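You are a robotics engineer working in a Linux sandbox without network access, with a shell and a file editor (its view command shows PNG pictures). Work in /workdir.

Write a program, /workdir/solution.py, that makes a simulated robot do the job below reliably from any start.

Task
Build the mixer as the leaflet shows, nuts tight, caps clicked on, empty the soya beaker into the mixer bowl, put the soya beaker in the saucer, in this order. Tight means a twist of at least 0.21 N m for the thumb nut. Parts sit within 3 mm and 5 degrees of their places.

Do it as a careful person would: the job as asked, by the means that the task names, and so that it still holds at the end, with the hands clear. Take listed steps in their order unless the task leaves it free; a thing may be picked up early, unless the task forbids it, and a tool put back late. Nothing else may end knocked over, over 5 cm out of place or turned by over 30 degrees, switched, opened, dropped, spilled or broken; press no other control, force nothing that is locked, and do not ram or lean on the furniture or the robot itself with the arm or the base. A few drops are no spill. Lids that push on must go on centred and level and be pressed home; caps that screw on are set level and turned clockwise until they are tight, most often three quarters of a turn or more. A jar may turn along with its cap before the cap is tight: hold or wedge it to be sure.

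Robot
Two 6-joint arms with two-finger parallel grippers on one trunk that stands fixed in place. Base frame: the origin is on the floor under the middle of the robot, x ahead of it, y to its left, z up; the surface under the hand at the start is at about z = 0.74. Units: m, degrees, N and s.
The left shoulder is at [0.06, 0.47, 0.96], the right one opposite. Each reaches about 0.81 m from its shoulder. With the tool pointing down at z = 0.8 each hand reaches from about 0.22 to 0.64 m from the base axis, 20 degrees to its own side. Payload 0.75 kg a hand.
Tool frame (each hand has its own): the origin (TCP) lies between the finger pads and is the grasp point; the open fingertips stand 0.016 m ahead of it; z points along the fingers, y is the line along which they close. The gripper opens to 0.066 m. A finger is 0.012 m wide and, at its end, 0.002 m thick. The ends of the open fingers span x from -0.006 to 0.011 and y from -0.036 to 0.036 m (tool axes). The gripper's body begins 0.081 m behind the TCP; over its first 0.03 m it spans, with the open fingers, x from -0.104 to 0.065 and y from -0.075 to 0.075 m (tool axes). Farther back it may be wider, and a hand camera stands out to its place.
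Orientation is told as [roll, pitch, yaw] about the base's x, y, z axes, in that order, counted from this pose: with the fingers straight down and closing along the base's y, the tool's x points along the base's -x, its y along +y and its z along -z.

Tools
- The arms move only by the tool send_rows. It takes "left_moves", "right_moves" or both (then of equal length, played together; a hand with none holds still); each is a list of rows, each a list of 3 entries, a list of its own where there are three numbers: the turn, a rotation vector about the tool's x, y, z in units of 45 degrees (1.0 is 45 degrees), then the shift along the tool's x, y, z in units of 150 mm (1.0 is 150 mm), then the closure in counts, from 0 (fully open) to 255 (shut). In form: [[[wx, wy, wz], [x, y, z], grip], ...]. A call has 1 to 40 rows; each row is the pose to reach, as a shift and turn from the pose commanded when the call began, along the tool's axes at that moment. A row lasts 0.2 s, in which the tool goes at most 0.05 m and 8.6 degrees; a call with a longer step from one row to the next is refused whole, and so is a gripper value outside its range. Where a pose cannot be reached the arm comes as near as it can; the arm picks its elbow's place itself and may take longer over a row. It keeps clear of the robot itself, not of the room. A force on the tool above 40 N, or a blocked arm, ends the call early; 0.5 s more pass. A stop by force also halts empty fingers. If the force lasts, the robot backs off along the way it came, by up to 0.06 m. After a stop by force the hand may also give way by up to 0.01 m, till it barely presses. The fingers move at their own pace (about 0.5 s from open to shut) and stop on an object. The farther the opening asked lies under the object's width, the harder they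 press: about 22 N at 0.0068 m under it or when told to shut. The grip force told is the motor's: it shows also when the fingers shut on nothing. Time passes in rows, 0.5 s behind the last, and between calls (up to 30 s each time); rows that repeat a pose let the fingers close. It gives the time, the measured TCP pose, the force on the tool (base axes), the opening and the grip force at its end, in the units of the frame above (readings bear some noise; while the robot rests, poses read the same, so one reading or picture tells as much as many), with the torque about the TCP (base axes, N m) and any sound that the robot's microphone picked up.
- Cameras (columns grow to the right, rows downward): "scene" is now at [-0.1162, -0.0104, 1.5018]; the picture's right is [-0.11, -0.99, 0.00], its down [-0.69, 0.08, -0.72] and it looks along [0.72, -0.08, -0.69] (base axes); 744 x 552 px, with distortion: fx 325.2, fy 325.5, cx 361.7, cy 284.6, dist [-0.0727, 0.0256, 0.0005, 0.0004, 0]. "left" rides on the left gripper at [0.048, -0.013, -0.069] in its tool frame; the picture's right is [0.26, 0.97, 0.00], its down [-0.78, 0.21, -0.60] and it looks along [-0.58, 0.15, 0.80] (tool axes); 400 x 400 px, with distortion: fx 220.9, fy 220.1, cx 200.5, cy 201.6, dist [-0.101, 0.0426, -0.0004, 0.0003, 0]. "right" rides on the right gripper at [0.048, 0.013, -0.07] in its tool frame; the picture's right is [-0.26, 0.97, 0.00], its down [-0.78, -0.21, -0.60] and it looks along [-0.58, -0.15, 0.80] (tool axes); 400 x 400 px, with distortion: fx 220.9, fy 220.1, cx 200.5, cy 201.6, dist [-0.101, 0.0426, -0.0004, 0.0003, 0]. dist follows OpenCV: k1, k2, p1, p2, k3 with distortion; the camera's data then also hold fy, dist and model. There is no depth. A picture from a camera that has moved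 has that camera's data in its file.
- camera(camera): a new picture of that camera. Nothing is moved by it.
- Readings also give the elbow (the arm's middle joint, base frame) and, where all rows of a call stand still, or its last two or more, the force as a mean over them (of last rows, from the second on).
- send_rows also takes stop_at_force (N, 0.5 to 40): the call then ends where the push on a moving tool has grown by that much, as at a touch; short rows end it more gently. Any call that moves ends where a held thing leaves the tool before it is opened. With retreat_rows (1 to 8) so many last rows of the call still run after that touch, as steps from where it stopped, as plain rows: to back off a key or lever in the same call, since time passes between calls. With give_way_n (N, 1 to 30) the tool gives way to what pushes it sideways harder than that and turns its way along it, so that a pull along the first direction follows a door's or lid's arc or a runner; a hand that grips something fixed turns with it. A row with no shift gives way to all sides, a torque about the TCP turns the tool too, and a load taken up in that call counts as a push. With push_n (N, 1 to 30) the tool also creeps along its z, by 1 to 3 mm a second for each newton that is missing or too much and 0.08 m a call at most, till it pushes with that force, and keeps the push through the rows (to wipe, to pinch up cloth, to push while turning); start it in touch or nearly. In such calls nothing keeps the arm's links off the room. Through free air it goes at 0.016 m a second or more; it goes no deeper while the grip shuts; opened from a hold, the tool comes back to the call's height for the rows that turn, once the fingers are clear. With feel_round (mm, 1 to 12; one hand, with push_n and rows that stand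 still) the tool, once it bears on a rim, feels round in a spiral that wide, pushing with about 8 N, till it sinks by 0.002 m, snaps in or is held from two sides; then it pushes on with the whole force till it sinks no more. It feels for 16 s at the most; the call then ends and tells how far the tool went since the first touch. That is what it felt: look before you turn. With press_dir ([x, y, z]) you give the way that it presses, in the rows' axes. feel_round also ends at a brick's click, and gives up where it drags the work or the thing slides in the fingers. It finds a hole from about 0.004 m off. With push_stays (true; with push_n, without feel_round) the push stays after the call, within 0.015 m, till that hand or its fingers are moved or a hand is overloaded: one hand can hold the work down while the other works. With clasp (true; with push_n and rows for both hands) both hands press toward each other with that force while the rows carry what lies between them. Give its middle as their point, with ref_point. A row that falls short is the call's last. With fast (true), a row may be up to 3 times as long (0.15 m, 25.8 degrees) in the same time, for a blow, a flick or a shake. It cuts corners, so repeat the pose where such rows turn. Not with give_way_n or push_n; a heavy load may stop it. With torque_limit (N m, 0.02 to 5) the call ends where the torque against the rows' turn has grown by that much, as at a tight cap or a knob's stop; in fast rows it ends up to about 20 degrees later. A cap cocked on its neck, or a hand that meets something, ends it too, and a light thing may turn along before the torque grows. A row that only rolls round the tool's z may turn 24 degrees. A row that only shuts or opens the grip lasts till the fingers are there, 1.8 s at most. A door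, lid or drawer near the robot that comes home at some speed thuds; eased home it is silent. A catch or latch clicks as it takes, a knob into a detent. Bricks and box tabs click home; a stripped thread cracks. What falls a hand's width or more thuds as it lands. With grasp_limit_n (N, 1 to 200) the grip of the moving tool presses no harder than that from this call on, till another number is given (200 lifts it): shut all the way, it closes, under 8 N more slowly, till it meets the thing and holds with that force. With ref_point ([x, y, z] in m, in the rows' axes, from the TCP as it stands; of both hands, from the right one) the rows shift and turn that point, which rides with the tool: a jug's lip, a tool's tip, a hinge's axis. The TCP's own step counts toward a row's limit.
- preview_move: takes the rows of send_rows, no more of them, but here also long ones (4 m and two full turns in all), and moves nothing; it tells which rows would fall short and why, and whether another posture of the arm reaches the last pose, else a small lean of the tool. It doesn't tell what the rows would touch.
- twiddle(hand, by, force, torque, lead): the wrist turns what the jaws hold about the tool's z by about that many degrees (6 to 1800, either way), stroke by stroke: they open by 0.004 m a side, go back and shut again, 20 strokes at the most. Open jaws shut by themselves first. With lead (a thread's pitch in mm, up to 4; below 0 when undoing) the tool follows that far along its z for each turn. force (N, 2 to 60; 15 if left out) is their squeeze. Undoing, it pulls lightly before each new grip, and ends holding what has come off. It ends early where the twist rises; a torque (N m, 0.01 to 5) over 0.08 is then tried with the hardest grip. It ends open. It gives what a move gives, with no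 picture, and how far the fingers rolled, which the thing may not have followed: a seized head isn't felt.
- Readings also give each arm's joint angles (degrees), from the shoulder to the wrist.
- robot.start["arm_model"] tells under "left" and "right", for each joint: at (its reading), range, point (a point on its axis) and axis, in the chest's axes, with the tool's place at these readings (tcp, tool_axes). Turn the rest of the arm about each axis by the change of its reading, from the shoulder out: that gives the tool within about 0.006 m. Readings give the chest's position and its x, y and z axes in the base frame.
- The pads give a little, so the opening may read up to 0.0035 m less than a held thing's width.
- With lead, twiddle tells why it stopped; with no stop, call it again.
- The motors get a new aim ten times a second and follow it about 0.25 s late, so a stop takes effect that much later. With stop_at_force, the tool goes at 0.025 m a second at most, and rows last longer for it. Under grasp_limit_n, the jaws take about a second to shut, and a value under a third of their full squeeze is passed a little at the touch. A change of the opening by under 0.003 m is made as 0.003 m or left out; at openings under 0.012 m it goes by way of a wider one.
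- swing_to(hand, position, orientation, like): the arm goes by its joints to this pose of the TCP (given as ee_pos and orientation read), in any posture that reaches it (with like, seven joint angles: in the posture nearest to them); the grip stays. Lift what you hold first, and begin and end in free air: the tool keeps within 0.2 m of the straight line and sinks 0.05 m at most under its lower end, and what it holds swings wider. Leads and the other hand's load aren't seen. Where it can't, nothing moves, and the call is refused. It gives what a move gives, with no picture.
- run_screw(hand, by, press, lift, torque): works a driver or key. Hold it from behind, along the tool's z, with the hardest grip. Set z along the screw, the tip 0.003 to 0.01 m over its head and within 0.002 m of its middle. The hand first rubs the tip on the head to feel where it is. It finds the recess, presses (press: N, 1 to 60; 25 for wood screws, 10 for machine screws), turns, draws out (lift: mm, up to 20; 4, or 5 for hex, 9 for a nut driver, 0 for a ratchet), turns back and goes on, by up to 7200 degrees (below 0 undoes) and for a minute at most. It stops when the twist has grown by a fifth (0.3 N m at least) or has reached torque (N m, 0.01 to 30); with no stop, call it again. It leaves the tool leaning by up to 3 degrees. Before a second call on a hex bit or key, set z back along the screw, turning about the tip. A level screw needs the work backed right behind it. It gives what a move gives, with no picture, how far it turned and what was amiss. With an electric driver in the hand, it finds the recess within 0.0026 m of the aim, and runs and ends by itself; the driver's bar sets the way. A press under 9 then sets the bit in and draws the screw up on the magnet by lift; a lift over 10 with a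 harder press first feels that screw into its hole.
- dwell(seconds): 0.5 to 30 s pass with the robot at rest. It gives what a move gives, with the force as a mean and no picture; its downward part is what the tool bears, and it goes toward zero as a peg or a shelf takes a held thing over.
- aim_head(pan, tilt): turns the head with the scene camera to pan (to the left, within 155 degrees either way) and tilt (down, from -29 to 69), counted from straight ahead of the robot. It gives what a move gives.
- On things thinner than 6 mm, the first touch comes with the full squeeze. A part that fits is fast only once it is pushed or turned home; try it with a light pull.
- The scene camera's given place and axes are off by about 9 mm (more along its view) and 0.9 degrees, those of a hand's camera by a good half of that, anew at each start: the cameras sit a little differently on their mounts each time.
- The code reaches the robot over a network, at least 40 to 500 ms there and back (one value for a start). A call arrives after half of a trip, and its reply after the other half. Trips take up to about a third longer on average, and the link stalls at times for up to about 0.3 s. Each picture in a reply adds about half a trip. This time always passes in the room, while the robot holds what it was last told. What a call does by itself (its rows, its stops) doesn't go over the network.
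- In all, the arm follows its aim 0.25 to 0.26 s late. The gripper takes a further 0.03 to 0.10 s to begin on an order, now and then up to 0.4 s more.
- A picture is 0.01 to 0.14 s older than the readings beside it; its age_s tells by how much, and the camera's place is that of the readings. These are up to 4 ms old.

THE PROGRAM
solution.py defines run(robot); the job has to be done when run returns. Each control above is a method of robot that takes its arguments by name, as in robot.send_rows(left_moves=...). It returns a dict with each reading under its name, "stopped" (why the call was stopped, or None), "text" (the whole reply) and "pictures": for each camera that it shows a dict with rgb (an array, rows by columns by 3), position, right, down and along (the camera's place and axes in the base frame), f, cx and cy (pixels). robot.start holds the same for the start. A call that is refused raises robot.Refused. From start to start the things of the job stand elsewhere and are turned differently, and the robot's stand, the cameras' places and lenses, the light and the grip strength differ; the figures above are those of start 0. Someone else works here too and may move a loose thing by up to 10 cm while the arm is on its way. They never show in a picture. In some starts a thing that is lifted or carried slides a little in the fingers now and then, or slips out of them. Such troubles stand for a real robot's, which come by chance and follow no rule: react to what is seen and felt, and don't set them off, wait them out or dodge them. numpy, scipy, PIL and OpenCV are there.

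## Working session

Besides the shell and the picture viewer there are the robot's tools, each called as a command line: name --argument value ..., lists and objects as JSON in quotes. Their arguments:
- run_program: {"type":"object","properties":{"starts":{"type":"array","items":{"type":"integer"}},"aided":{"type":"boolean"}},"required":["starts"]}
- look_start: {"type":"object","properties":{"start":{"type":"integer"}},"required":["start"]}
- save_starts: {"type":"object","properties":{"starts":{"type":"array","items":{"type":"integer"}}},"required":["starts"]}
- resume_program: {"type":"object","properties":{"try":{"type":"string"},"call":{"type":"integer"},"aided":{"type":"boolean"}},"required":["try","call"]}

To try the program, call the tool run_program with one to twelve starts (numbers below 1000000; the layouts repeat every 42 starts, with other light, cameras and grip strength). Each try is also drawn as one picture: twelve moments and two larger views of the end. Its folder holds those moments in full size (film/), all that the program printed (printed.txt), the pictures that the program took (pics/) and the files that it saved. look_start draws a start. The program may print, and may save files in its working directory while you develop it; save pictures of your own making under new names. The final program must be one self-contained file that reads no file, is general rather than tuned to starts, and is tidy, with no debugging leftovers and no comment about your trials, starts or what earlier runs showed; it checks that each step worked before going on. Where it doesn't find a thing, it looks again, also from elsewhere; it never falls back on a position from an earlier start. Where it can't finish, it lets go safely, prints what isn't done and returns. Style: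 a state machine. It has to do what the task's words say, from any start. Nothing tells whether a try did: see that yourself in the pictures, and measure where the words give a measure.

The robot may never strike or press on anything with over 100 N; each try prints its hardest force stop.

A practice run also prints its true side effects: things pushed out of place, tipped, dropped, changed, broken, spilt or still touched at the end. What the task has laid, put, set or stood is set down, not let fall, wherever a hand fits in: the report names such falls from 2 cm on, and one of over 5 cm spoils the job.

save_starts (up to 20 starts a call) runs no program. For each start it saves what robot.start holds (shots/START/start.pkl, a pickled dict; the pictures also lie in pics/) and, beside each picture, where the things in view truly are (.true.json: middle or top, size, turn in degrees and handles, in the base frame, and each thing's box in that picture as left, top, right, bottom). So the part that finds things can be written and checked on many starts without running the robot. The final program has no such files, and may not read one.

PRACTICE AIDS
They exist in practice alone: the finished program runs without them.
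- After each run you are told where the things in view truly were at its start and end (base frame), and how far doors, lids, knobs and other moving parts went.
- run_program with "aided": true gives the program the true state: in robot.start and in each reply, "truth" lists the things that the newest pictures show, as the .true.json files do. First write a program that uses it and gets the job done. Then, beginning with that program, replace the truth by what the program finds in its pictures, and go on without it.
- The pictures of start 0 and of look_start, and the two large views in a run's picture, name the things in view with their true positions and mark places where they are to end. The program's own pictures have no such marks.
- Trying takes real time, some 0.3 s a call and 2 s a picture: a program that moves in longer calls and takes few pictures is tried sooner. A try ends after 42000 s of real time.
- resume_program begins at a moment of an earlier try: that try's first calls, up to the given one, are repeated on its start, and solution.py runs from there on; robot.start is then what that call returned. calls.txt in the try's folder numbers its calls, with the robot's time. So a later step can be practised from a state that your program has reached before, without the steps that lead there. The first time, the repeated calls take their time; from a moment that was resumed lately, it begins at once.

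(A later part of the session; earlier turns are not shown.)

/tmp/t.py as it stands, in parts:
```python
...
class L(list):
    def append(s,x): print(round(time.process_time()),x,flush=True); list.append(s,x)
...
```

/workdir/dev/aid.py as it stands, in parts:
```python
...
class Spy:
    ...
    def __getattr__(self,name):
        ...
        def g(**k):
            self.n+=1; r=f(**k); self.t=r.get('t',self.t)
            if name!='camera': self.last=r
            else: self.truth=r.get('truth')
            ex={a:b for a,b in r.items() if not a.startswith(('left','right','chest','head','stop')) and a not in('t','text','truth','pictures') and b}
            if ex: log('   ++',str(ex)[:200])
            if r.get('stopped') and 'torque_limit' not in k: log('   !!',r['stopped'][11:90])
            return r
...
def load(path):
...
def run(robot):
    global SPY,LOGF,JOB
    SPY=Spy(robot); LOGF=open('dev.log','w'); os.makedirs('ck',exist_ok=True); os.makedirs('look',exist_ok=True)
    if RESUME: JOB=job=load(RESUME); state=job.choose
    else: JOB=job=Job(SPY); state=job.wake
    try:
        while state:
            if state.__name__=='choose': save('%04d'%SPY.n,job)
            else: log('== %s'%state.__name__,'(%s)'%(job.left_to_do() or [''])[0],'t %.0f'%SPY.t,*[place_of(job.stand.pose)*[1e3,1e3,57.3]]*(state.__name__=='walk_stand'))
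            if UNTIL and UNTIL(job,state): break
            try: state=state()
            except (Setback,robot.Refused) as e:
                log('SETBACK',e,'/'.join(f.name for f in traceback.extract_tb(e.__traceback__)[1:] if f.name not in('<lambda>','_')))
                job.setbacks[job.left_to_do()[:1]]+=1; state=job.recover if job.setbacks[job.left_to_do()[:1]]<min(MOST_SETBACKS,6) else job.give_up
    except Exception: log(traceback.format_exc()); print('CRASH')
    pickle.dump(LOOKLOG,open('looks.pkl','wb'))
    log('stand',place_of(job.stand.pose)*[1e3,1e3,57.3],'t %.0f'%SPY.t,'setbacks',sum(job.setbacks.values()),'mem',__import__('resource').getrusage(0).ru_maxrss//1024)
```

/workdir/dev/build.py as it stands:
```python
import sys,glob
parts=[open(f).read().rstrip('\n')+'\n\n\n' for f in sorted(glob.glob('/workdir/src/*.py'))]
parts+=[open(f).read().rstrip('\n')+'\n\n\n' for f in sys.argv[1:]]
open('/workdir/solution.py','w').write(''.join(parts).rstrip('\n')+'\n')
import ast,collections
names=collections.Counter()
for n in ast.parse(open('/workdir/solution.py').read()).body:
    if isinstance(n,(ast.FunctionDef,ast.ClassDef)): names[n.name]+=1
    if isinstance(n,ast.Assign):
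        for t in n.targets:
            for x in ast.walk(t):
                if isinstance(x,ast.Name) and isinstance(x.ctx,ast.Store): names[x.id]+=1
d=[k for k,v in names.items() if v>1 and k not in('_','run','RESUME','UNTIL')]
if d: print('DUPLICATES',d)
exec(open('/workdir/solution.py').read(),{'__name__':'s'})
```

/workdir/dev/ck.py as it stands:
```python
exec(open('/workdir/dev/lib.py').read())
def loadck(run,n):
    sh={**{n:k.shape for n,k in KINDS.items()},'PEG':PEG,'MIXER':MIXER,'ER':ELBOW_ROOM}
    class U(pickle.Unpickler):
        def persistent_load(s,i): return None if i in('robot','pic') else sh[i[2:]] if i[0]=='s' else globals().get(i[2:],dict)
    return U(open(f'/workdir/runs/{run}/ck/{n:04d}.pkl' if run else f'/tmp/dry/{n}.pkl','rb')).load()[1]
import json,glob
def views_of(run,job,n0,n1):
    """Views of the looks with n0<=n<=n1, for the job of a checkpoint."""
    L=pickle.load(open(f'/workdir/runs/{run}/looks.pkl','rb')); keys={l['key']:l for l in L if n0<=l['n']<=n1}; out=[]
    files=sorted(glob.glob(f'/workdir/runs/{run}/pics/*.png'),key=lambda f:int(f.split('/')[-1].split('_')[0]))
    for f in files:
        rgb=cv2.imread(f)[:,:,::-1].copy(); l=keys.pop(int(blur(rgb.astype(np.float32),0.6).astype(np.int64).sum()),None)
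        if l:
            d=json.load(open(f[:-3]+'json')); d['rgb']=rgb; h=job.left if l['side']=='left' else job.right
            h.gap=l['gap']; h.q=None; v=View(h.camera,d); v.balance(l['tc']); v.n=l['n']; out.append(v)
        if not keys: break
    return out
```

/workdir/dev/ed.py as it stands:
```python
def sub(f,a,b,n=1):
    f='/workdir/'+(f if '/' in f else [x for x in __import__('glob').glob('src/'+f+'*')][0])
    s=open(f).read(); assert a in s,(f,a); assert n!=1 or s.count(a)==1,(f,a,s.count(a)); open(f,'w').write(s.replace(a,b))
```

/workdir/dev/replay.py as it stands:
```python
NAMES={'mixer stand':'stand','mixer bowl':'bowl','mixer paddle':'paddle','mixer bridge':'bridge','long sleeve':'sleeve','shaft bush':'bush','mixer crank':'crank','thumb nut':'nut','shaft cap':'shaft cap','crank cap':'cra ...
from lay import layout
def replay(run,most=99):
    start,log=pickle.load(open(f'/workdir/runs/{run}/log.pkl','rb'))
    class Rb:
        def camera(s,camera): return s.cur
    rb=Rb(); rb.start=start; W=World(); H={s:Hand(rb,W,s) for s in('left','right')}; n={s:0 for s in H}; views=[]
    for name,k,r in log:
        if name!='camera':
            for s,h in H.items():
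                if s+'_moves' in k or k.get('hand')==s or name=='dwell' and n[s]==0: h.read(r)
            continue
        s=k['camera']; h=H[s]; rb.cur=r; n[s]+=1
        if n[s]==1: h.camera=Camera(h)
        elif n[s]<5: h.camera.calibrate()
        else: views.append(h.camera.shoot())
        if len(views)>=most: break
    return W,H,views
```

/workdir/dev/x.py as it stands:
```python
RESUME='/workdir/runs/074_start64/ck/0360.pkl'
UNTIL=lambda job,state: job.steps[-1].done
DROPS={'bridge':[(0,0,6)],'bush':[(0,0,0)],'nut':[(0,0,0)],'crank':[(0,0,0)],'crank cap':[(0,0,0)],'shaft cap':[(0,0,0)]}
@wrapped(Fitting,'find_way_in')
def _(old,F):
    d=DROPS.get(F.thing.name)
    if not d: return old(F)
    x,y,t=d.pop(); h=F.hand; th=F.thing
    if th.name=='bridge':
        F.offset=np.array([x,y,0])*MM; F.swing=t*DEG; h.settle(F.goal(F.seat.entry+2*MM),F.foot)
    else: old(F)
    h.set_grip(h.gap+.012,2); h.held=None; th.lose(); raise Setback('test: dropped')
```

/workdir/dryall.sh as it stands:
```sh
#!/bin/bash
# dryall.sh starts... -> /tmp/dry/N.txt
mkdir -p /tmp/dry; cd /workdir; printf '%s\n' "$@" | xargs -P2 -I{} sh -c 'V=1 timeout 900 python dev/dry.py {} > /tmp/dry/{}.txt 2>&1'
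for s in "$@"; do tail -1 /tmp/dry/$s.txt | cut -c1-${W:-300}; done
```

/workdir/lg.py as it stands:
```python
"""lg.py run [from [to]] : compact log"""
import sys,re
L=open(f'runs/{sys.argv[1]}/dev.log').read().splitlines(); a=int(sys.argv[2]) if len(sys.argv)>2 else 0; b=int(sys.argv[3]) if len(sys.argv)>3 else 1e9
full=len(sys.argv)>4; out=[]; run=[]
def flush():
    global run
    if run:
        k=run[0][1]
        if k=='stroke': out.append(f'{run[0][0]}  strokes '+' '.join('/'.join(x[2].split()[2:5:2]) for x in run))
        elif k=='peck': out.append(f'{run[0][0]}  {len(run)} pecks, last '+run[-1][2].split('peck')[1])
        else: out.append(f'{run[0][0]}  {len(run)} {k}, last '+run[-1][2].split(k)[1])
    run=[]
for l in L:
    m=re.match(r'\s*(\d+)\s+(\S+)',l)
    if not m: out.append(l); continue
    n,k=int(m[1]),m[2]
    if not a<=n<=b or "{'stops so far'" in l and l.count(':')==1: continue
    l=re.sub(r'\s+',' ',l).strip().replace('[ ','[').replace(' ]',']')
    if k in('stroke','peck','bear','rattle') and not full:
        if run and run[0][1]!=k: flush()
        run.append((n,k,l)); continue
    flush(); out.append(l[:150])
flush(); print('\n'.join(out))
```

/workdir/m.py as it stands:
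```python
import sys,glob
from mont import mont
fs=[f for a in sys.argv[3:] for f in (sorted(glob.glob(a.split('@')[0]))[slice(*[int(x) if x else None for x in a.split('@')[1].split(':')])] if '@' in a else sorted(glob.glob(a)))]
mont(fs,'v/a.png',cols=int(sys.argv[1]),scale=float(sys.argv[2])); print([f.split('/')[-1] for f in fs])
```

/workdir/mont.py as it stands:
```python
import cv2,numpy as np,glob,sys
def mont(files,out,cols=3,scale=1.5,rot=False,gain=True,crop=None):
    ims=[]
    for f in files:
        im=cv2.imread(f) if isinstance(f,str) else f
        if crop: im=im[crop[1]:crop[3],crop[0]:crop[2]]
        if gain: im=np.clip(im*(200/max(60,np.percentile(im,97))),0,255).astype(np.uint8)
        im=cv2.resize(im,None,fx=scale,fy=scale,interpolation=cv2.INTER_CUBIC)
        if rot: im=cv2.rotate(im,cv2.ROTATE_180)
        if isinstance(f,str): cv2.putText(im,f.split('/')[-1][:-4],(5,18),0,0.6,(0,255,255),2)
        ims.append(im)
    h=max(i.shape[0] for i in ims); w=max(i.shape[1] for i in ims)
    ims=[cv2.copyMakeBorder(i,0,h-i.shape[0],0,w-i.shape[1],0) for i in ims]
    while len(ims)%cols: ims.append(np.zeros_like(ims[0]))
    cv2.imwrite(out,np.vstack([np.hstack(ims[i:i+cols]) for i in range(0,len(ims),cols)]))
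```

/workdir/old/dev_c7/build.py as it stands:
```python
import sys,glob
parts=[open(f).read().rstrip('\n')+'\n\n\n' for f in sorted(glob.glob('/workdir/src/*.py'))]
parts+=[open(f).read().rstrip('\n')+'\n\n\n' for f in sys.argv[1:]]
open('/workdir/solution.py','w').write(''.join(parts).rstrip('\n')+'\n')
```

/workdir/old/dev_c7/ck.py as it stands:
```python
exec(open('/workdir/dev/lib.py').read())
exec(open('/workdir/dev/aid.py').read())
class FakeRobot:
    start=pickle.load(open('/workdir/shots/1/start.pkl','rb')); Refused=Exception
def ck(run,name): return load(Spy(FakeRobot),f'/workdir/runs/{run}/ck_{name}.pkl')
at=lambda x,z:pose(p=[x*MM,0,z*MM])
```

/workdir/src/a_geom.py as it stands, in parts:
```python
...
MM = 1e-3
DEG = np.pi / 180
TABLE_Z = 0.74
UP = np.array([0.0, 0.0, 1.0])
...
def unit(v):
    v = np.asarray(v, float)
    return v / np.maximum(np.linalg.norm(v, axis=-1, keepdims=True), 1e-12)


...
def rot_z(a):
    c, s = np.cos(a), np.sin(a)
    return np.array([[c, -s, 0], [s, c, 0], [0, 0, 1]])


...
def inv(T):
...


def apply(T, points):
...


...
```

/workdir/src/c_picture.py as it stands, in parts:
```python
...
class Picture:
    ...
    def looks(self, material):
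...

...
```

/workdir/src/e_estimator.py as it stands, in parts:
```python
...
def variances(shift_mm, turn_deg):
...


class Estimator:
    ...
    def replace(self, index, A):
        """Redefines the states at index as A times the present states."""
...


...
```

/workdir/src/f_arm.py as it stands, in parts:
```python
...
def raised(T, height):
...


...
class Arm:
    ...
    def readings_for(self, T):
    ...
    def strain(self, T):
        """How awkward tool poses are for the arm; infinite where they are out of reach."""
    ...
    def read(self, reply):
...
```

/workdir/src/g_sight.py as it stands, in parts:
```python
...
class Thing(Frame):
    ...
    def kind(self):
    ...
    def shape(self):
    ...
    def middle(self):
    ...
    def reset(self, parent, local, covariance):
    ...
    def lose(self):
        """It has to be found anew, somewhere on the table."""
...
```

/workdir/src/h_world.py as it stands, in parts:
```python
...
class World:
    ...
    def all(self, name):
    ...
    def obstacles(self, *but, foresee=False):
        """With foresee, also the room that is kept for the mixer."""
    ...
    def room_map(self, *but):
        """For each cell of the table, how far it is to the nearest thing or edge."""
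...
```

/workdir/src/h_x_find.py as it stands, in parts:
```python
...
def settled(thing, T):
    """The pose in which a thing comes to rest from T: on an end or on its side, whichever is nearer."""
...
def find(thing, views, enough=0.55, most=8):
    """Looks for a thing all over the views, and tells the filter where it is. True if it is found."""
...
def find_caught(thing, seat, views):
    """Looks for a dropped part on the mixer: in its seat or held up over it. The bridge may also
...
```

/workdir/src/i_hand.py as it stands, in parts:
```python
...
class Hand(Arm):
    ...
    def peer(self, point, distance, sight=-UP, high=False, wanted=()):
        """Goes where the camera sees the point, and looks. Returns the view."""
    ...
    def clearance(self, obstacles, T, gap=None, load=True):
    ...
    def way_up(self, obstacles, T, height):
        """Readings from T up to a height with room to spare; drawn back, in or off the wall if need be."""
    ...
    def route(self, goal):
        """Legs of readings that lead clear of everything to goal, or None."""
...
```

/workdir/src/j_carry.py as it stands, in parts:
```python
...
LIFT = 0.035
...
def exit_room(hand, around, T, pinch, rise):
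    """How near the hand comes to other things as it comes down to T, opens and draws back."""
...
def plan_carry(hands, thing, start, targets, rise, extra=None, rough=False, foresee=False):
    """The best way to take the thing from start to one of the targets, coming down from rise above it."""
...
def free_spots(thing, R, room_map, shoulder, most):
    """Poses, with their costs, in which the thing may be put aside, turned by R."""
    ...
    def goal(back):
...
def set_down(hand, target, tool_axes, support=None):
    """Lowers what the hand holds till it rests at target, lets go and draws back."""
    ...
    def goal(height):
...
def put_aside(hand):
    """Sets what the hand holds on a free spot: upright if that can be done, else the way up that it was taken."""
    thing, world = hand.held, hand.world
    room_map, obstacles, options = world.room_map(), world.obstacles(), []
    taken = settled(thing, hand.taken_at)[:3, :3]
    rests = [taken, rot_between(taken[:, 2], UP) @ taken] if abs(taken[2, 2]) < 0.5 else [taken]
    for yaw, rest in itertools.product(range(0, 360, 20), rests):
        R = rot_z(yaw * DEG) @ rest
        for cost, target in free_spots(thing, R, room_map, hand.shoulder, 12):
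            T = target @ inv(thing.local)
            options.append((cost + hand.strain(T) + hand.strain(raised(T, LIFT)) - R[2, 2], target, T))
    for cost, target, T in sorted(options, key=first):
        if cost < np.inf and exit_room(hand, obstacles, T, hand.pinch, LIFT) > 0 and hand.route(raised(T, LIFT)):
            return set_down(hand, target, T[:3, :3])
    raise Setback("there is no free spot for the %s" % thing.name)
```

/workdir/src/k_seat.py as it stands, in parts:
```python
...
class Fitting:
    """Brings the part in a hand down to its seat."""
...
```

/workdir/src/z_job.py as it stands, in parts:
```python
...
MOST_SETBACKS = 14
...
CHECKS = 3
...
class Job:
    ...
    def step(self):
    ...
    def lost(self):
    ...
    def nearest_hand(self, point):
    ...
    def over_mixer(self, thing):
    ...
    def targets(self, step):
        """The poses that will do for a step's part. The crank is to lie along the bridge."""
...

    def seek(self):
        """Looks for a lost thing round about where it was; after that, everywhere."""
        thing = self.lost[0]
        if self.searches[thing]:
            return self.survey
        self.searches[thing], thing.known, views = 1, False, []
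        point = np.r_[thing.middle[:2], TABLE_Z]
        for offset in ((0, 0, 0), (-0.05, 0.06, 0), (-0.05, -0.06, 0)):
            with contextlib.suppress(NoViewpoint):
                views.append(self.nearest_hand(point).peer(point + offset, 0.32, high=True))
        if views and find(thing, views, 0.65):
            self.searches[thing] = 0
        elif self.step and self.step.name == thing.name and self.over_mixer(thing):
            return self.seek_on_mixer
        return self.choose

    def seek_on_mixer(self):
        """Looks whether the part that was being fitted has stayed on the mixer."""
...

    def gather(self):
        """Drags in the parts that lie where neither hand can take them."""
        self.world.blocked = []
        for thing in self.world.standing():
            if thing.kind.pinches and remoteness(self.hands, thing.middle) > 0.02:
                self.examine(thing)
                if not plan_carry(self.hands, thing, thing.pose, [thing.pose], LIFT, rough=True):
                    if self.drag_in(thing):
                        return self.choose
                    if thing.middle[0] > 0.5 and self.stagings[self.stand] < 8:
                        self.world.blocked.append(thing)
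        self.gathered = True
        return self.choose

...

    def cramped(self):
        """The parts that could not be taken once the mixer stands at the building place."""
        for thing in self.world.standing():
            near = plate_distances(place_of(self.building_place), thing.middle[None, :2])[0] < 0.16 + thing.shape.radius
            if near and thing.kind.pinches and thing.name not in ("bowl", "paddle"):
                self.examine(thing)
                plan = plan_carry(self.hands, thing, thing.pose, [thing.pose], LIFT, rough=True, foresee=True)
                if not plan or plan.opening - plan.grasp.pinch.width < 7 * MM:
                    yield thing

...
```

resume_program --try "074_start64" --call 360 --aided true

```text
start 64: the program ran to its end; ended at 924 s after 37 calls; force stops 0; side effects: none; picture: runs/075_start64/film.png
truly, at the start (base frame, m): mixer stand middle [0.535, -0.078, 0.808], turned -107.0 degrees; mixer bowl middle [0.574, 0.249, 0.776], turned 28.0 degrees; mixer paddle middle [0.569, -0.326, 0.807], turned 83.0 degrees; mixer bridge middle [0.339, -0.094, 0.745], turned -90.0 degrees; long sleeve middle [0.388, -0.335, 0.795], turned -90.0 degrees; long sleeve middle [0.388, -0.395, 0.795], turned -90.0 degrees; shaft bush middle [0.498, -0.454, 0.75], turned -60.0 degrees; mixer crank middle [0.5, -0.557, 0.757], turned -34.0 degrees; thumb nut middle [0.395, -0.562, 0.747], turned -149.0 degrees; thumb nut middle [0.276, -0.549, 0.747], turned 134.0 degrees; shaft cap middle [0.436, -0.402, 0.748], turned -155.0 degrees; crank cap middle [0.451, -0.274, 0.751], turned -166.0 degrees; soya beaker middle [0.303, 0.137, 0.783], turned 111.0 degrees; saucer top [0.387, 0.268, 0.744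], turned 94.0 degrees; peg board middle [0.36, -0.41, 0.753], turned -90.0 degrees; saucer middle [0.387, 0.268, 0.746], turned 94.0 degrees
truly, at the end (base frame, m): mixer stand middle [0.404, -0.101, 0.808], turned -50.0 degrees; mixer bowl middle [0.405, -0.1, 0.79], turned -14.0 degrees; mixer paddle middle [0.404, -0.1, 0.825], turned 125.0 degrees; mixer bridge middle [0.452, -0.437, 0.751], turned -136.0 degrees; long sleeve middle [0.484, -0.196, 0.801], turned -86.0 degrees; long sleeve middle [0.323, -0.005, 0.801], turned -30.0 degrees; shaft bush middle [0.647, -0.505, 0.75], turned -151.0 degrees; mixer crank middle [0.5, -0.557, 0.757], turned -34.0 degrees; thumb nut middle [0.393, -0.564, 0.747], turned -156.0 degrees; thumb nut middle [0.276, -0.549, 0.747], turned 134.0 degrees; shaft cap middle [0.436, -0.402, 0.748], turned -155.0 degrees; crank cap middle [0.451, -0.274, 0.751], turned -166.0 degrees; soya beaker middle [0.303, 0.137, 0.783], turned 111.0 degrees; saucer top [0.387, 0.268, 0.744], turned 94.0 degrees; peg board middle [0.359, -0.41, 0.753], turned -90.0 degrees; saucer middle [0.387, 0.268, 0.746], turned 94.0 degrees
Not done: fit the bridge, fit the bush, fit the nut, fit the nut, fit the crank, fit the crank cap, fit the shaft cap, empty the beaker, put the beaker in the saucer
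Stopped.
```

```bash
cd /workdir && python lg.py 075_start64 335 | grep -v "None 0.00\|== recover\|== seek\|== check\|make_out\|gap \|== fit\|== surv" | head -70
```

```text
360 == fetch (fit the bridge) t 0
365 look bridge:False 0.25
366 look bridge:False 0.23
366 SETBACK the bridge is not where it was seen fetch/take_hold/reach_for/confirm
371 ++ {'hardest press of base, trunk or arm so far': '39 N'}
371 !! row 5 (right hand): the arm was blocked (upper arm on something outside); the c
371 SETBACK the right arm was stopped: stopped in row 5 (right hand): the arm was blocked (upper arm on something outside); the commanded pose is now 
372 ++ {'hardest press of base, trunk or arm so far': '39 N'}
373 ++ {'hardest press of base, trunk or arm so far': '39 N'}
374 ++ {'hardest press of base, trunk or arm so far': '39 N'}
375 ++ {'hardest press of base, trunk or arm so far': '39 N'}
376 ++ {'hardest press of base, trunk or arm so far': '39 N'}
377 look bridge:False 0.13
378 look bridge:False 0.14
379 ++ {'hardest press of base, trunk or arm so far': '39 N'}
380 look bridge:False 0.20
381 look bridge:False 0.21
382 ++ {'hardest press of base, trunk or arm so far': '39 N'}
383 look bridge:False 0.09
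384 look bridge:False 0.09
384 SETBACK the bridge does not show in its place check_seat
385 ++ {'hardest press of base, trunk or arm so far': '39 N'}
386 ++ {'hardest press of base, trunk or arm so far': '39 N'}
387 ++ {'hardest press of base, trunk or arm so far': '39 N'}
388 ++ {'hardest press of base, trunk or arm so far': '39 N'}
389 look bridge:False 0.19
390 look bridge:False 0.19
391 ++ {'hardest press of base, trunk or arm so far': '39 N'}
392 look bridge:False 0.15
393 look bridge:False 0.18
394 ++ {'hardest press of base, trunk or arm so far': '39 N'}
395 look bridge:False 0.17
396 look bridge:False 0.19
396 SETBACK the bridge does not show in its place check_seat
396 == give_up (fit the bridge) t 916
397 ++ {'hardest press of base, trunk or arm so far': '39 N'}
397 stand [412.4 -101.8 130.2] t 924 setbacks 7 mem 167
```

```bash
cd /workdir && diff <(head -362 runs/074_start64/calls.txt) <(head -362 runs/075_start64/calls.txt) | head -8; diff <(head -316 runs/074_start64/calls.txt) <(head -316 runs/072_start64/calls.txt) | head -4; python - <<'E'
exec(open('/workdir/dev/lib.py').read())
for r in ('074_start64','075_start64'):
  for l in pickle.load(open(f'runs/{r}/looks.pkl','rb')):
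    if 355<=l['n']<=380: print(r,l['n'],l['side'],(l['q']/DEG).round())
E
ls runs/075_start64/film; python m.py 4 0.5 runs/075_start64/film/*@4:12
```

```text
325,362c325,362
< 325 759.3 s send_rows
< 326 759.5 s camera
< 327 762.5 s send_rows
< 328 762.7 s camera
< 329 765.6 s send_rows
< 330 765.8 s camera
< 331 768.2 s send_rows
316c316
< 316 735.9 s send_rows
---
> 316 735.4 s send_rows
074_start64 356 right [ 70.   8.  97. -26.  74.  32.]
074_start64 357 right [ 70.   8.  97. -26.  74.  32.]
074_start64 364 left [-54.  22. 101.   4.  60. -65.]
074_start64 367 left [-55.  25. 101.   5.  57. -65.]
074_start64 372 left [-54.  23. 101.   4.  59. -62.]
074_start64 374 left [-50.  23. 100.   2.  57. -62.]
075_start64 365 left [-50.  45.  60. -28.  53. 164.]
075_start64 366 left [-50.  45.  60. -28.  53. 164.]
075_start64 377 right [  18.   15.   92.   31.   77. -100.]
075_start64 378 right [  18.   15.   92.   31.   77. -100.]
075_start64 380 right [  17.   28.   71.   29.   91. -109.]
00_733s.png
01_733s.png
02_773s.png
03_773s.png
04_824s.png
05_824s.png
06_868s.png
07_868s.png
08_916s.png
09_916s.png
10_924s.png
11_924s.png
['04_824s.png', '05_824s.png', '06_868s.png', '07_868s.png', '08_916s.png', '09_916s.png', '10_924s.png', '11_924s.png']
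```

View /workdir/v/a.png

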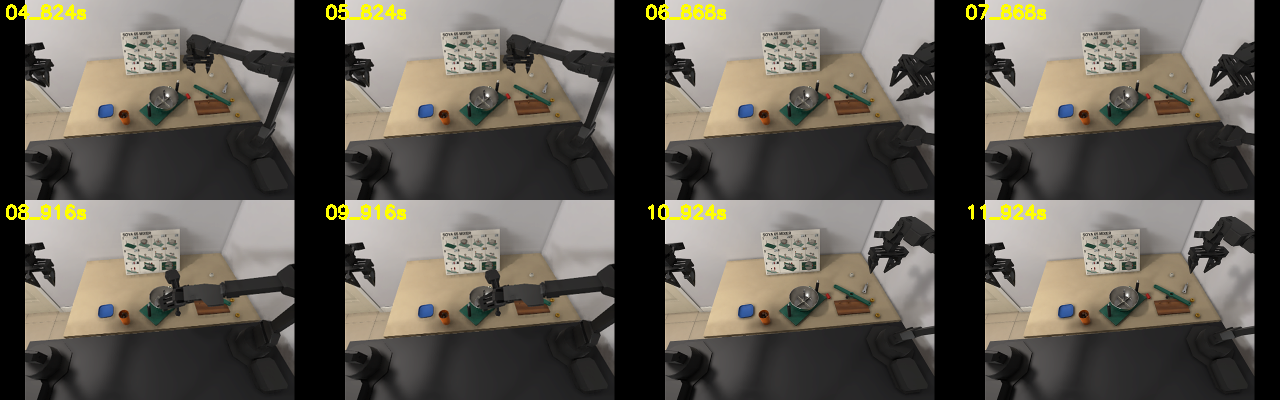

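```bash
cd /workdir && sed -i "s#074_start64/ck/0360#072_start64/ck/0315#; s#\[(0,0,6)\]#[(0,0,6),(3,0,0)]#" dev/x.py && sed -i "s/if ex: log('   ++',str(ex)\[:200\])/if ex and ('heard' in ex or ex!=self.__dict__.get('ex')): log('   ++',str(ex)[:200]); self.ex=ex/" dev/aid.py && python dev/build.py dev/aid.py dev/x.py
```

```text
(no output)
```

resume_program --try "072_start64" --call 315 --aided true

```text
start 64: the program ran to its end; ended at 889 s after 72 calls; force stops 1, the hardest at 40 N; side effects: sm bridge is still touched; picture: runs/076_start64/film.png
truly, at the start (base frame, m): mixer stand middle [0.535, -0.078, 0.808], turned -107.0 degrees; mixer bowl middle [0.574, 0.249, 0.776], turned 28.0 degrees; mixer paddle middle [0.569, -0.326, 0.807], turned 83.0 degrees; mixer bridge middle [0.339, -0.094, 0.745], turned -90.0 degrees; long sleeve middle [0.388, -0.335, 0.795], turned -90.0 degrees; long sleeve middle [0.388, -0.395, 0.795], turned -90.0 degrees; shaft bush middle [0.498, -0.454, 0.75], turned -60.0 degrees; mixer crank middle [0.5, -0.557, 0.757], turned -34.0 degrees; thumb nut middle [0.395, -0.562, 0.747], turned -149.0 degrees; thumb nut middle [0.276, -0.549, 0.747], turned 134.0 degrees; shaft cap middle [0.436, -0.402, 0.748], turned -155.0 degrees; crank cap middle [0.451, -0.274, 0.751], turned -166.0 degrees; soya beaker middle [0.303, 0.137, 0.783], turned 111.0 degrees; saucer top [0.387, 0.268, 0.744], turned 94.0 degrees; peg board middle [0.36, -0.41, 0.753], turned -90.0 degrees; saucer middle [0.387, 0.268, 0.746], turned 94.0 degrees
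truly, at the end (base frame, m): mixer stand middle [0.404, -0.101, 0.808], turned -50.0 degrees; mixer bowl middle [0.405, -0.1, 0.79], turned -14.0 degrees; mixer paddle middle [0.405, -0.1, 0.825], turned 125.0 degrees; mixer bridge middle [0.408, -0.073, 0.894], turned -45.0 degrees; long sleeve middle [0.484, -0.196, 0.801], turned -86.0 degrees; long sleeve middle [0.323, -0.005, 0.801], turned -30.0 degrees; shaft bush middle [0.498, -0.454, 0.75], turned -60.0 degrees; mixer crank middle [0.5, -0.557, 0.757], turned -34.0 degrees; thumb nut middle [0.395, -0.562, 0.747], turned -149.0 degrees; thumb nut middle [0.276, -0.549, 0.747], turned 134.0 degrees; shaft cap middle [0.436, -0.402, 0.748], turned -155.0 degrees; crank cap middle [0.451, -0.274, 0.751], turned -166.0 degrees; soya beaker middle [0.303, 0.137, 0.783], turned 111.0 degrees; saucer top [0.387, 0.268, 0.744], turned 94.0 degrees; peg board middle [0.359, -0.41, 0.753], turned -90.0 degrees; saucer middle [0.387, 0.268, 0.746], turned 94.0 degrees
Not done: fit the bridge, fit the bush, fit the nut, fit the nut, fit the crank, fit the crank cap, fit the shaft cap, empty the beaker, put the beaker in the saucer
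Stopped.
```

```bash
cd /workdir && python lg.py 076_start64 320 | grep -v "None 0.00\|== recover\|== seek\|== check\|make_out\|gap \|== fit\|== surv\|look paddle" | head -70
```

```text
342 SETBACK test: dropped fit
352 find bridge False 0.31 [416.5 -102.8 885.2]
356 find_caught bridge True 0.89 [0.3 -5.3 22.1]
359 SETBACK the bridge is not home check_seat
362 == fetch (fit the bridge) t 838
375 SETBACK no clear way for the left hand fit/approach/travel
378 SETBACK there is no free spot for the bridge recover/unload/put_aside
381 SETBACK there is no free spot for the bridge recover/unload/put_aside
384 SETBACK there is no free spot for the bridge recover/unload/put_aside
384 == give_up (fit the bridge) t 882
387 !! row 6 (left hand): the force on the tool passed its limit at 40 N (the readings
387 stand [412.7 -101.9 130.1] t 889 setbacks 7 mem 191
```

```bash
cd /workdir && python tr.py 076_start64 362 390 bridge | cut -c1-150; cat > t57.py <<'E'
exec(open('/workdir/dev/ck.py').read())
job=loadck('076_start64',362); b=job.world['bridge']; step=job.step; h=job.left; w=job.world
p=plan_carry(job.hands,b,b.pose,job.targets(step),step.seat.rise+.02); print(p and (p.cost,p.hand.side,p.grasp.lean,p.grasp.pinch.closing))
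for l in pickle.load(open('runs/076_start64/looks.pkl','rb')):
    if l['n']>=370:
        h.q=l['q']; h.gap=l['gap']; T=[e for e in l['est'] if e[0]=='bridge'][0][1]; b.reset(h,inv(h.pose)@T,variances(1,1)); h.held=b; h.pinch=p.grasp.pinch
        F=Fitting(h,step.seat,p); G=F.goal(step.seat.rise+.02); o=w.obstacles()
        print(l['n'],(h.q/DEG).round(),F.place*1e3,'clear %.1f'%(1e3*h.clearance(o,h.pose)),(h.readings_for(G)/DEG).round(),'%.1f'%(1e3*h.clearance(o,G)),[bool(h.way_up(o,h.pose,z)) for z in (.93,.96,1,1.05)], (h.readings_for(h.pose)/DEG).round())
E
python t57.py; sed -n 1,118p src/f_arm.py | grep -n -A12 "def solve\|EASY =" | head -40
```

```text
366 | bridge [5.7 4.5 66.2] tilt[31.9 27.5] yaw131 T[6.0 5.0 69.0] t45 y-49 PB
369 | bridge [5.3 5.4 67.5] tilt[31.3 26.6] yaw131 T[6.0 5.0 69.0] t45 y-49 PB
375 | bridge* [-2.7 0.7 91.3] tilt[-5.2 2.8] yaw133 T[-1.0 1.0 93.0] t6 y-47 PBCBSB
378 | bridge* [-2.1 0.8 101.0] tilt[-5.3 2.7] yaw134 T[-4.0 -3.0 103.0] t6 y-47 PBB
381 | bridge* [-1.7 2.7 96.3] tilt[-4.9 1.3] yaw134 T[-7.0 -4.0 99.0] t5 y-47 pBB
384 | bridge* [-3.4 3.9 107.0] tilt[-4.9 1.4] yaw134 T[-9.0 -5.0 110.0] t5 y-47 pbB
386 | bridge* [-3.9 4.5 123.3] tilt[-5.2 2.2] yaw134 T[-10.0 -5.0 127.0] t6 y-47 pbB
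(np.float64(2.9383435247144396), 'left', np.float64(12.0), array([ 0.259, -0.966,  0.   ]))
375 [-64.  58.  28.  19.  72. -30.] [ 1.804  1.547 46.953] clear 4.8 [-62.  64.  12.  13.  86. -22.] 19.4 [True, True, True, True] [-64.  58.  28.  19.  72. -30.]
378 [-64.  59.  25.  19.  74. -30.] [ 1.555  1.049 56.647] clear 14.4 [-62.  64.  12.  13.  86. -22.] 20.1 [True, True, True, True] [-64.  59.  25.  19.  74. -30.]
381 [-64.  61.  20.  18.  78. -29.] [ 2.925 -0.502 51.918] clear 9.8 [-62.  64.  12.  13.  86. -22.] 20.3 [True, True, True, True] [-64.  61.  20.  18.  78. -29.]
384 [-64.  61.  20.  19.  79. -29.] [ 4.929 -0.029 62.587] clear 20.4 [-62.  64.  12.  13.  86. -22.] 20.2 [True, True, True, True] [-64.  61.  20.  19.  79. -29.]
386 [-64.  60.  17.  18.  81. -28.] [ 5.686 -0.005 78.944] clear 30.0 [-62.  64.  12.  13.  86. -22.] 20.4 [True, True, True, True] [-64.  60.  17.  18.  81. -28.]
33:    EASY = np.radians([[-90, -60, 50, -60, 45, -110], [90, 50, 140, 60, 110, 110], [30, 20, 20, 60, 20, 50]])
34-    OFFSETS = np.radians([1.0, 0.4, 0.5, 2.6, 2.0, 2.6])
35-    WANDER = np.radians([0.04, 0.04, 0.06, 0.08, 0.08, 0.08])
36-    SCATTER = np.radians([0.09, 0.13, 0.18, 0.13, 0.16, 0.13])
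37-    LEARNABLE = np.radians([[0.8, 1.8, 3.0, 2.0, 2.0, 1.5], [0.1, 0.5, 0.3, 0.12, 0.15, 0.12]]).T
38-    STIFFNESS = np.array([130, 180, 180, 35, 35, 7.4])
39-    OPENING = 0.066
40-
41-    def __init__(self, robot, estimator, side):
42-        self.robot, self.estimator, self.side = robot, estimator, side
43-        self.sign = 1 if side == "right" else -1
44-        self.shoulder = np.array([0.06, -0.47 * self.sign, 0.96])
45-        self.errors = np.zeros(15)
--
103:    def solve(self, T, margin=0.0):
104-        """The readings at which the tool truly is at T, or None if it can't get there."""
105-        q = self.readings_for(T)
106-        return q if (q > self.LOWEST + margin).all() and (q < self.HIGHEST - margin).all() else None
107-
108-    def strain(self, T):
109-        """How awkward tool poses are for the arm; infinite where they are out of reach."""
110-        q = self.readings_for(T)
111-        beyond = np.maximum(0, np.maximum(self.EASY[0] - q, q - self.EASY[1])) / self.EASY[2]
112-        reached = ((q > self.LOWEST + 2.5 * DEG) & (q < self.HIGHEST - 2.5 * DEG)).all(-1)
113-        return np.where(reached, (beyond ** 2).sum(-1), np.inf)
114-
115-    # Readings
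```

```bash
cd /workdir && cat >> t57.py <<'E'
h.taken_at=T
thing=b; room_map,obstacles,options=w.room_map(),w.obstacles(),[]
taken=settled(thing,h.taken_at)[:3,:3]
for yaw in range(0,360,20):
    R=rot_z(yaw*DEG)@taken
    for cost,target in free_spots(thing,R,room_map,h.shoulder,12):
        T=target@inv(thing.local); options.append((cost+h.strain(T)+h.strain(raised(T,LIFT)),target,T))
for c,t,T in sorted(options,key=first)[:4]: print(c,t[:3,3],exit_room(h,obstacles,T,h.pinch,LIFT),bool(h.route(raised(T,LIFT))))
print(b.local)
E
python t57.py | tail -9
```

```text
386 [-64.  60.  17.  18.  81. -28.] [ 5.686 -0.005 78.944] clear 30.0 [-62.  64.  12.  13.  86. -22.] 20.4 [True, True, True, True] [-64.  60.  17.  18.  81. -28.]
0.21353912653621224 [0.524 0.288 0.74 ] -0.0007855312930690195 True
0.2209410993036977 [0.512 0.288 0.74 ] -0.0007855312930690195 True
0.27969885050697174 [0.512 0.24  0.74 ] -0.0007855312930690195 True
0.2984376295471542 [0.512 0.228 0.74 ] -0.0007855312930690195 True
[[ 0.902  0.205 -0.381  0.005]
 [ 0.216 -0.976 -0.014 -0.002]
 [-0.374 -0.07  -0.925  0.017]
 [ 0.     0.     0.     1.   ]]
```

```bash
cd /workdir && python - <<'E' && python dev/build.py dev/aid.py dev/x.py
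exec(open('dev/ed.py').read())
sub('j_carry','''    for cost, target, T in sorted(options, key=first):
        if cost < np.inf and exit_room(hand, obstacles, T, hand.pinch, LIFT) > 0 and hand.route(raised(T, LIFT)):
            return set_down(hand, target, T[:3, :3])
''','''    options = sorted((option for option in options if option[0] < np.inf), key=first)
    for overhang, (_, target, T) in itertools.product((3 * MM, 12 * MM), options):
        if exit_room(hand, obstacles, raised(T, overhang), hand.pinch, LIFT) > 0 and hand.route(raised(T, LIFT)):
            return set_down(hand, target, T[:3, :3])
''')
s=open('dev/aid.py').read().replace("min(MOST_SETBACKS,6)","min(MOST_SETBACKS,8)"); open('dev/aid.py','w').write(s)
E
```

```text
(no output)
```

resume_program --try "072_start64" --call 315 --aided true

```text
start 64: the program ran to its end; ended at 3618 s after 1448 calls; force stops 0; side effects: none; picture: runs/077_start64/film.png
truly, at the start (base frame, m): mixer stand middle [0.535, -0.078, 0.808], turned -107.0 degrees; mixer bowl middle [0.574, 0.249, 0.776], turned 28.0 degrees; mixer paddle middle [0.569, -0.326, 0.807], turned 83.0 degrees; mixer bridge middle [0.339, -0.094, 0.745], turned -90.0 degrees; long sleeve middle [0.388, -0.335, 0.795], turned -90.0 degrees; long sleeve middle [0.388, -0.395, 0.795], turned -90.0 degrees; shaft bush middle [0.498, -0.454, 0.75], turned -60.0 degrees; mixer crank middle [0.5, -0.557, 0.757], turned -34.0 degrees; thumb nut middle [0.395, -0.562, 0.747], turned -149.0 degrees; thumb nut middle [0.276, -0.549, 0.747], turned 134.0 degrees; shaft cap middle [0.436, -0.402, 0.748], turned -155.0 degrees; crank cap middle [0.451, -0.274, 0.751], turned -166.0 degrees; soya beaker middle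 [0.303, 0.137, 0.783], turned 111.0 degrees; saucer top [0.387, 0.268, 0.744], turned 94.0 degrees; peg board middle [0.36, -0.41, 0.753], turned -90.0 degrees; saucer middle [0.387, 0.268, 0.746], turned 94.0 degrees
truly, at the end (base frame, m): mixer stand middle [0.404, -0.101, 0.808], turned -50.0 degrees; mixer bowl middle [0.405, -0.1, 0.79], turned -14.0 degrees; mixer paddle middle [0.405, -0.1, 0.825], turned 125.0 degrees; mixer bridge middle [0.404, -0.101, 0.854], turned -50.0 degrees; long sleeve middle [0.484, -0.196, 0.801], turned -86.0 degrees; long sleeve middle [0.323, -0.005, 0.801], turned -30.0 degrees; shaft bush middle [0.405, -0.1, 0.859], turned -28.0 degrees; mixer crank middle [0.5, -0.557, 0.757], turned -34.0 degrees; thumb nut middle [0.447, -0.62, 0.747], turned -133.0 degrees; thumb nut middle [0.323, -0.005, 0.873], turned -93.0 degrees; shaft cap middle [0.436, -0.402, 0.748], turned -155.0 degrees; crank cap middle [0.451, -0.274, 0.751], turned -166.0 degrees; soya beaker middle [0.303, 0.137, 0.783], turned 111.0 degrees; saucer top [0.387, 0.268, 0.744], turned 94.0 degrees; peg board middle [0.359, -0.41, 0.753], turned -90.0 degrees; saucer middle [0.387, 0.268, 0.746], turned 94.0 degrees
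Not done: fit the nut, fit the nut, fit the crank, fit the crank cap, fit the shaft cap, empty the beaker, put the beaker in the saucer
Stopped.
```

```bash
cd /workdir && python lg.py 077_start64 320 | grep -v "None 0.00\|== recover\|== seek\|== check\|make_out\|gap \|== fit\|== surv\|look paddle" | head -90
```

```text
339 SETBACK test: dropped fit
349 find bridge False 0.30 [416.3 -101.6 884.6]
353 find_caught bridge True 0.90 [0. -5.6 22.3]
356 SETBACK the bridge is not home check_seat
359 == fetch (fit the bridge) t 830
387 SETBACK test: dropped fit
398 find bridge False 0.26 [412.2 -100.9 880.4]
402 find_caught bridge True 0.90 [1.3 -1.4 27.5]
405 SETBACK the bridge is not home check_seat
408 == fetch (fit the bridge) t 951
439  1 pecks, last  off [0. 0.] rim 28.0 yaw -0.2 at [1. -2.2 28.1]
443  2 pecks, last  off [1.4 0.] rim 28.3 yaw 0.9 at [-1. 1. 19.4]
456 back out from [-1.3 -2.6 14.8] to [0.5 -1.4 33.3] middle [-0.5 -0.8 0.]
461  2 pecks, last  off [-0.5 -0.8] rim 28.7 yaw 0.0 at [0.6 -0. 28.1]
473  2 pecks, last  off [-1.9 -0.8] rim 28.5 yaw 0.3 at [-0.3 3.2 19.1]
489 let go at [-0.5 3.1 0.2] seen True [-0.3 0.9 0.6]
493 == fetch (fit the bush) t 1107
497 pick bush right cost 0.2 lean 0 w 30 [505.8 -457.2 749.9] -> [412.1 -102.7 849.5]
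520  1 pecks, last  off [0. 0.] rim 42.0 yaw -0.0 at [-2.6 -1.9 28.2]
521 SETBACK test: dropped fit
531 find bush False 0.51 [411.7 -105.4 888.2]
535 find_caught bush True 0.88 [-0.2 -3.3 9.2]
538 SETBACK the bush is not home check_seat
541 == fetch (fit the bush) t 1215
555  1 rattle, last  9.4 [0.5 0.1 2.2]
560 let go at [1.1 0.5 -0.] seen True [-0.4 -0.9 0.1]
564 == fetch (fit the nut) t 1265
568 pick nut right cost 0.4 lean 15 w 28 [282.1 -552.4 746.9] -> [332.4 -5.4 859.7]
586  6 pecks, last  off [-0.7 -1.2] rim 17.6 yaw 0.0 at [-0.9 1.8 6.9]
610 SETBACK test: dropped fit
620 find nut True 0.70 [384.4 -0.8 765.7]
620 == fetch (fit the nut) t 1380
624 pick nut right cost 0.2 lean 0 w 28 [401.6 -565.7 747.1] -> [331.5 -6.3 859.6]
646  27 pecks, last  off [-1.1 -3.2] rim 22.2 yaw 0.0 at [-4. -2. 22.1]
769 SETBACK the nut does not find its way in fit
781 == fetch (fit the nut) t 1705
781 pick nut right cost 0.2 lean 0 w 28 [452.3 -622.6 747.] -> [331.1 -6.7 859.6]
801  27 pecks, last  off [-1.1 -3.2] rim 19.9 yaw 0.0 at [-1.5 3.6 21.6]
923 SETBACK the nut does not find its way in fit
935 == fetch (fit the nut) t 2009
935 pick nut right cost 0.1 lean 0 w 28 [455. -623.7 747.] -> [331. -6.6 859.6]
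950 look bridge:False 0.16 nut:False 0.91
952 look nut:False 0.90
954 look nut:False 0.93
957  1 pecks, last  off [0. 0.] rim 18.0 yaw -0.0 at [-0.5 0.1 21.3]
959 look nut:False 0.87
964  2 pecks, last  off [1.4 0.] rim 21.5 yaw -0.0 at [1.3 0.4 21.4]
969 look nut:False 0.90
971  2 pecks, last  off [0.7 1.2] rim 21.5 yaw -0.0 at [0.7 2.3 21.5]
977 look nut:False 0.89
980  2 pecks, last  off [-0.7 1.2] rim 21.6 yaw -0.0 at [-1. -0.4 21.2]
985 look nut:False 0.85
990  2 pecks, last  off [0. 0.] rim 21.9 yaw -0.0 at [-0.4 -0.1 21.9]
997 look nut:False 0.86
1000  2 pecks, last  off [-2.4 0.6] rim 21.8 yaw -0.0 at [-1.9 -0.7 21.]
1008 look nut:False 0.93
1012  2 pecks, last  off [0.6 2.4] rim 21.9 yaw -0.0 at [-0.7 0.8 21.5]
1017 look nut:False 0.84
1019  2 pecks, last  off [2.4 -0.6] rim 21.8 yaw -0.0 at [2.5 -0. 21.4]
1024 look nut:False 0.83
1027  2 pecks, last  off [-0.6 -2.4] rim 21.7 yaw -0.0 at [1.2 -2.5 21.3]
1035 look nut:False 0.93
1039  2 pecks, last  off [-1.1 3.2] rim 21.7 yaw -0.0 at [-3.4 1.1 21.4]
1044 look nut:False 0.85
1047  2 pecks, last  off [2.8 -2.] rim 21.9 yaw -0.0 at [3.5 0.3 21.2]
1053 look nut:False 0.80
1056  2 pecks, last  off [-3.4 0.] rim 21.4 yaw -0.0 at [-2.1 -2.9 20.6]
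1064 look nut:False 0.93
1068  2 pecks, last  off [2.8 2.] rim 21.8 yaw -0.0 at [-0.1 4.1 21.]
1073 look nut:False 0.86
1076  2 pecks, last  off [-1.1 -3.2] rim 21.9 yaw -0.0 at [2.7 -3.8 21.4]
1083 look nut:False 0.90
1083 SETBACK the nut does not find its way in fit
1098 == fetch (fit the nut) t 2326
1098 pick nut right cost 0.1 lean 0 w 28 [455.7 -615.6 747.] -> [331.7 -5.6 859.8]
1113 look bridge:False 0.18 nut:False 0.93
1115 look nut:False 0.90
1117 look nut:False 0.86
1120  1 pecks, last  off [0. 0.] rim 18.0 yaw -0.0 at [0.1 -1.2 20.6]
1122 look nut:False 0.96
1126  2 pecks, last  off [1.4 0.] rim 21.7 yaw -0.0 at [-1.2 -0.8 21.9]
1131 look nut:False 0.90
1136  2 pecks, last  off [0.7 1.2] rim 21.8 yaw -0.0 at [0.2 -0.3 21.3]
1144 look nut:False 0.96
1147  2 pecks, last  off [-0.7 1.2] rim 21.7 yaw -0.0 at [1.3 -0.6 21.7]
1152 look nut:False 0.93
1156  2 pecks, last  off [0. 0.] rim 21.7 yaw -0.0 at [0. 0.5 21.6]
1163 look nut:False 0.96
1168  2 pecks, last  off [-2.4 0.6] rim 21.7 yaw -0.0 at [1.2 1.6 21.4]
1173 look nut:False 0.93
```

```bash
cd /workdir && cat > t57.py <<'E'
exec(open('/workdir/dev/ck.py').read())
import re
for run in ('072_start63','072_start130'):
    L=open(f'runs/{run}/dev.log').read().splitlines()
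    cks=sorted(int(f[:4]) for f in os.listdir(f'runs/{run}/ck'))
    for name,tests in (('bowl',[1]),('paddle',[2,3,4]),('bridge',[4,5,6,7]),('bush',[5,8]),('crank',[8,9,10])):
        n=[int(l.split()[0]) for l in L if f'check_seat (fit the {name})' in l][-1]; c=min(k for k in cks if k>n)
        for k in tests:
            job=loadck(run,c); vs=views_of(run,job,n,c); vs=[vs[0],vs[-1]]; st=job.steps[k]
            th=st.thing or [t for t in job.world.all(st.name) if t.loose][0]
            if th.kind.period and not st.thing: th.reset(job.world.estimator,job.targets(st)[0],variances(1,1))
            th.lose(); r=find_caught(th,st.seat,vs); print(run[-3:],st.name,'there' if st.thing else '-','%.2f'%th.merit,end=' | ',flush=True)
    print()
E
python t57.py
```

```text
t63 paddle - 0.16 | t63 sleeve - 0.26 | t63 sleeve - 0.25 | t63 bridge - 0.09 | t63 bridge there 0.93 | t63 bush - 0.36 | t63 nut - 0.32 | t63 nut - 0.11 | t63 bush there 0.95 | t63 crank - 0.26 | t63 crank there 0.90 | t63 crank cap - 0.16 | t63 shaft cap - 0.25 | 
130 paddle - 0.12 | 130 sleeve - 0.14 | 130 sleeve - 0.19 | 130 bridge - 0.14 | 130 bridge there 0.95 | 130 bush - 0.47 | 130 nut - 0.00 | 130 nut - 0.12 | 130 bush there 0.99 | 130 crank - 0.40 | 130 crank there 0.91 | 130 crank cap - 0.22 | 130 shaft cap - 0.33 | 
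```

```bash
cd /workdir && python - <<'E' && python dev/build.py dev/aid.py dev/x.py && ls runs/072_start63/ck | tr '\n' ' ' && grep "== fetch (fit the [nc]" runs/072_start63/dev.log
exec(open('dev/ed.py').read())
s=open('src/z_job.py').read()
a=s.index('    def seek(self):'); b=s.index('    def gather(self):')
s=s[:a]+'''    def seek(self):
        """Looks for a lost thing round about where it was; after that, everywhere."""
        thing = self.lost[0]
        if self.searches[thing] == (0 if self.over_mixer(thing) else 2) and self.found_on_mixer(thing):
            return self.choose
        if self.searches[thing]:
            return self.survey
        self.searches[thing], thing.known, views = 1, False, []
        point = np.r_[thing.middle[:2], TABLE_Z]
        for offset in ((0, 0, 0), (-0.05, 0.06, 0), (-0.05, -0.06, 0)):
            with contextlib.suppress(NoViewpoint):
                views.append(self.nearest_hand(point).peer(point + offset, 0.32, high=True))
        if views and find(thing, views, 0.65):
            self.searches[thing] = 0
        return self.choose

'''+s[b:]
s=s.replace('''    def cramped(self):''','''    def found_on_mixer(self, thing):
        """Looks whether a lost part that was being fitted has stayed on the mixer."""
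        step, thing.known = self.step, False
        if step and step.name == thing.name and not step.thing and self.stand_placed:
            point = apply(step.seat.parent.pose @ step.seat.local, thing.shape.centre)
            outward = unit((point - self.right.shoulder) * [1, 1, 0])
            with contextlib.suppress(NoViewpoint):
                views = [self.right.peer(point, 0.15 + thing.shape.radius, unit(rot_z(turn) @ outward - 1.2 * UP))
                         for turn in (-40 * DEG, 40 * DEG)]
                if find_caught(thing, step.seat, views):
                    self.searches[thing], step.thing, step.checks = 0, thing, CHECKS
        return thing.known

    def cramped(self):''')
open('src/z_job.py','w').write(s)
E
```

```text
0039.pkl 0060.pkl 0083.pkl 0111.pkl 0136.pkl 0156.pkl 0177.pkl 0196.pkl 0218.pkl 0241.pkl 0265.pkl 0283.pkl 0302.pkl 0336.pkl 0375.pkl 0408.pkl 0476.pkl 0491.pkl 0498.pkl 0553.pkl 0591.pkl 0598.pkl 0605.pkl 0672.pkl 0769.pkl 0815.pkl 0909.pkl 0941.pkl 0982.pkl 0997.pkl 1106.pkl 1122.pkl 1173.pkl 1205.pkl   591 == fetch (fit the nut) t 1276
  605 == fetch (fit the nut) t 1301
  769 == fetch (fit the nut) t 1634
  909 == fetch (fit the crank) t 1923
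  941 == fetch (fit the crank cap) t 1980
```

```bash
cd /workdir && sed -i "s#072_start64/ck/0315#072_start61/ck/0648#" dev/x.py && python dev/build.py dev/aid.py dev/x.py && F=0 ./dryall.sh 16 19
```

```text
16 OK t118 mem 175 rows 6168 [ 453 -122  -51] pulls 6 moves 5 ['beaker:l5.4>(368,333)']
19 OK t58 mem 175 rows 4722 [ 428 -145  125] pulls 2 moves 3 ['beaker:l5.4>(315,362)']
```

resume_program --try "072_start61" --call 648 --aided true

```text
start 61: the program ran to its end; ended at 2088 s after 294 calls; force stops 0; side effects: none; picture: runs/078_start61/film.png
truly, at the start (base frame, m): mixer stand middle [0.474, -0.086, 0.808], turned 172.0 degrees; mixer bowl middle [0.485, 0.165, 0.776], turned 48.0 degrees; mixer paddle middle [0.595, -0.303, 0.807], turned -90.0 degrees; mixer bridge middle [0.257, -0.054, 0.745], turned -79.0 degrees; long sleeve middle [0.318, -0.278, 0.795], turned -73.0 degrees; long sleeve middle [0.336, -0.335, 0.795], turned -73.0 degrees; shaft bush middle [0.435, -0.494, 0.75], turned -52.0 degrees; mixer crank middle [0.507, -0.449, 0.757], turned -108.0 degrees; thumb nut middle [0.272, -0.386, 0.755], turned 103.0 degrees; thumb nut middle [0.467, -0.238, 0.747], turned 83.0 degrees; shaft cap middle [0.452, -0.417, 0.748], turned -88.0 degrees; crank cap middle [0.352, -0.244, 0.755], turned -32.0 degrees; soya beaker middle [0.294, 0.141, 0.783], turned -90.0 degrees; saucer top [0.315, 0.362, 0.744], turned -74.0 degrees; peg board middle [0.313, -0.358, 0.753], turned -73.0 degrees
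truly, at the end (base frame, m): mixer stand middle [0.436, -0.137, 0.808], turned 135.0 degrees; mixer bowl middle [0.437, -0.136, 0.79], turned 24.0 degrees; mixer paddle middle [0.437, -0.137, 0.825], turned -49.0 degrees; mixer bridge middle [0.436, -0.137, 0.854], turned 135.0 degrees; long sleeve middle [0.347, -0.049, 0.801], turned -58.0 degrees; long sleeve middle [0.524, -0.226, 0.801], turned -81.0 degrees; shaft bush middle [0.437, -0.137, 0.859], turned -16.0 degrees; mixer crank middle [0.459, -0.163, 0.885], turned -49.0 degrees; thumb nut middle [0.524, -0.226, 0.866], turned 148.0 degrees; thumb nut middle [0.348, -0.049, 0.866], turned 92.0 degrees; shaft cap middle [0.438, -0.138, 0.89], turned -48.0 degrees; crank cap middle [0.483, -0.191, 0.898], turned -34.0 degrees; soya beaker middle [0.294, 0.141, 0.783], turned -90.0 degrees; saucer top [0.315, 0.362, 0.744], turned -74.0 degrees; peg board middle [0.313, -0.358, 0.753], turned -73.0 degrees; saucer middle [0.315, 0.362, 0.746], turned -74.0 degrees
```

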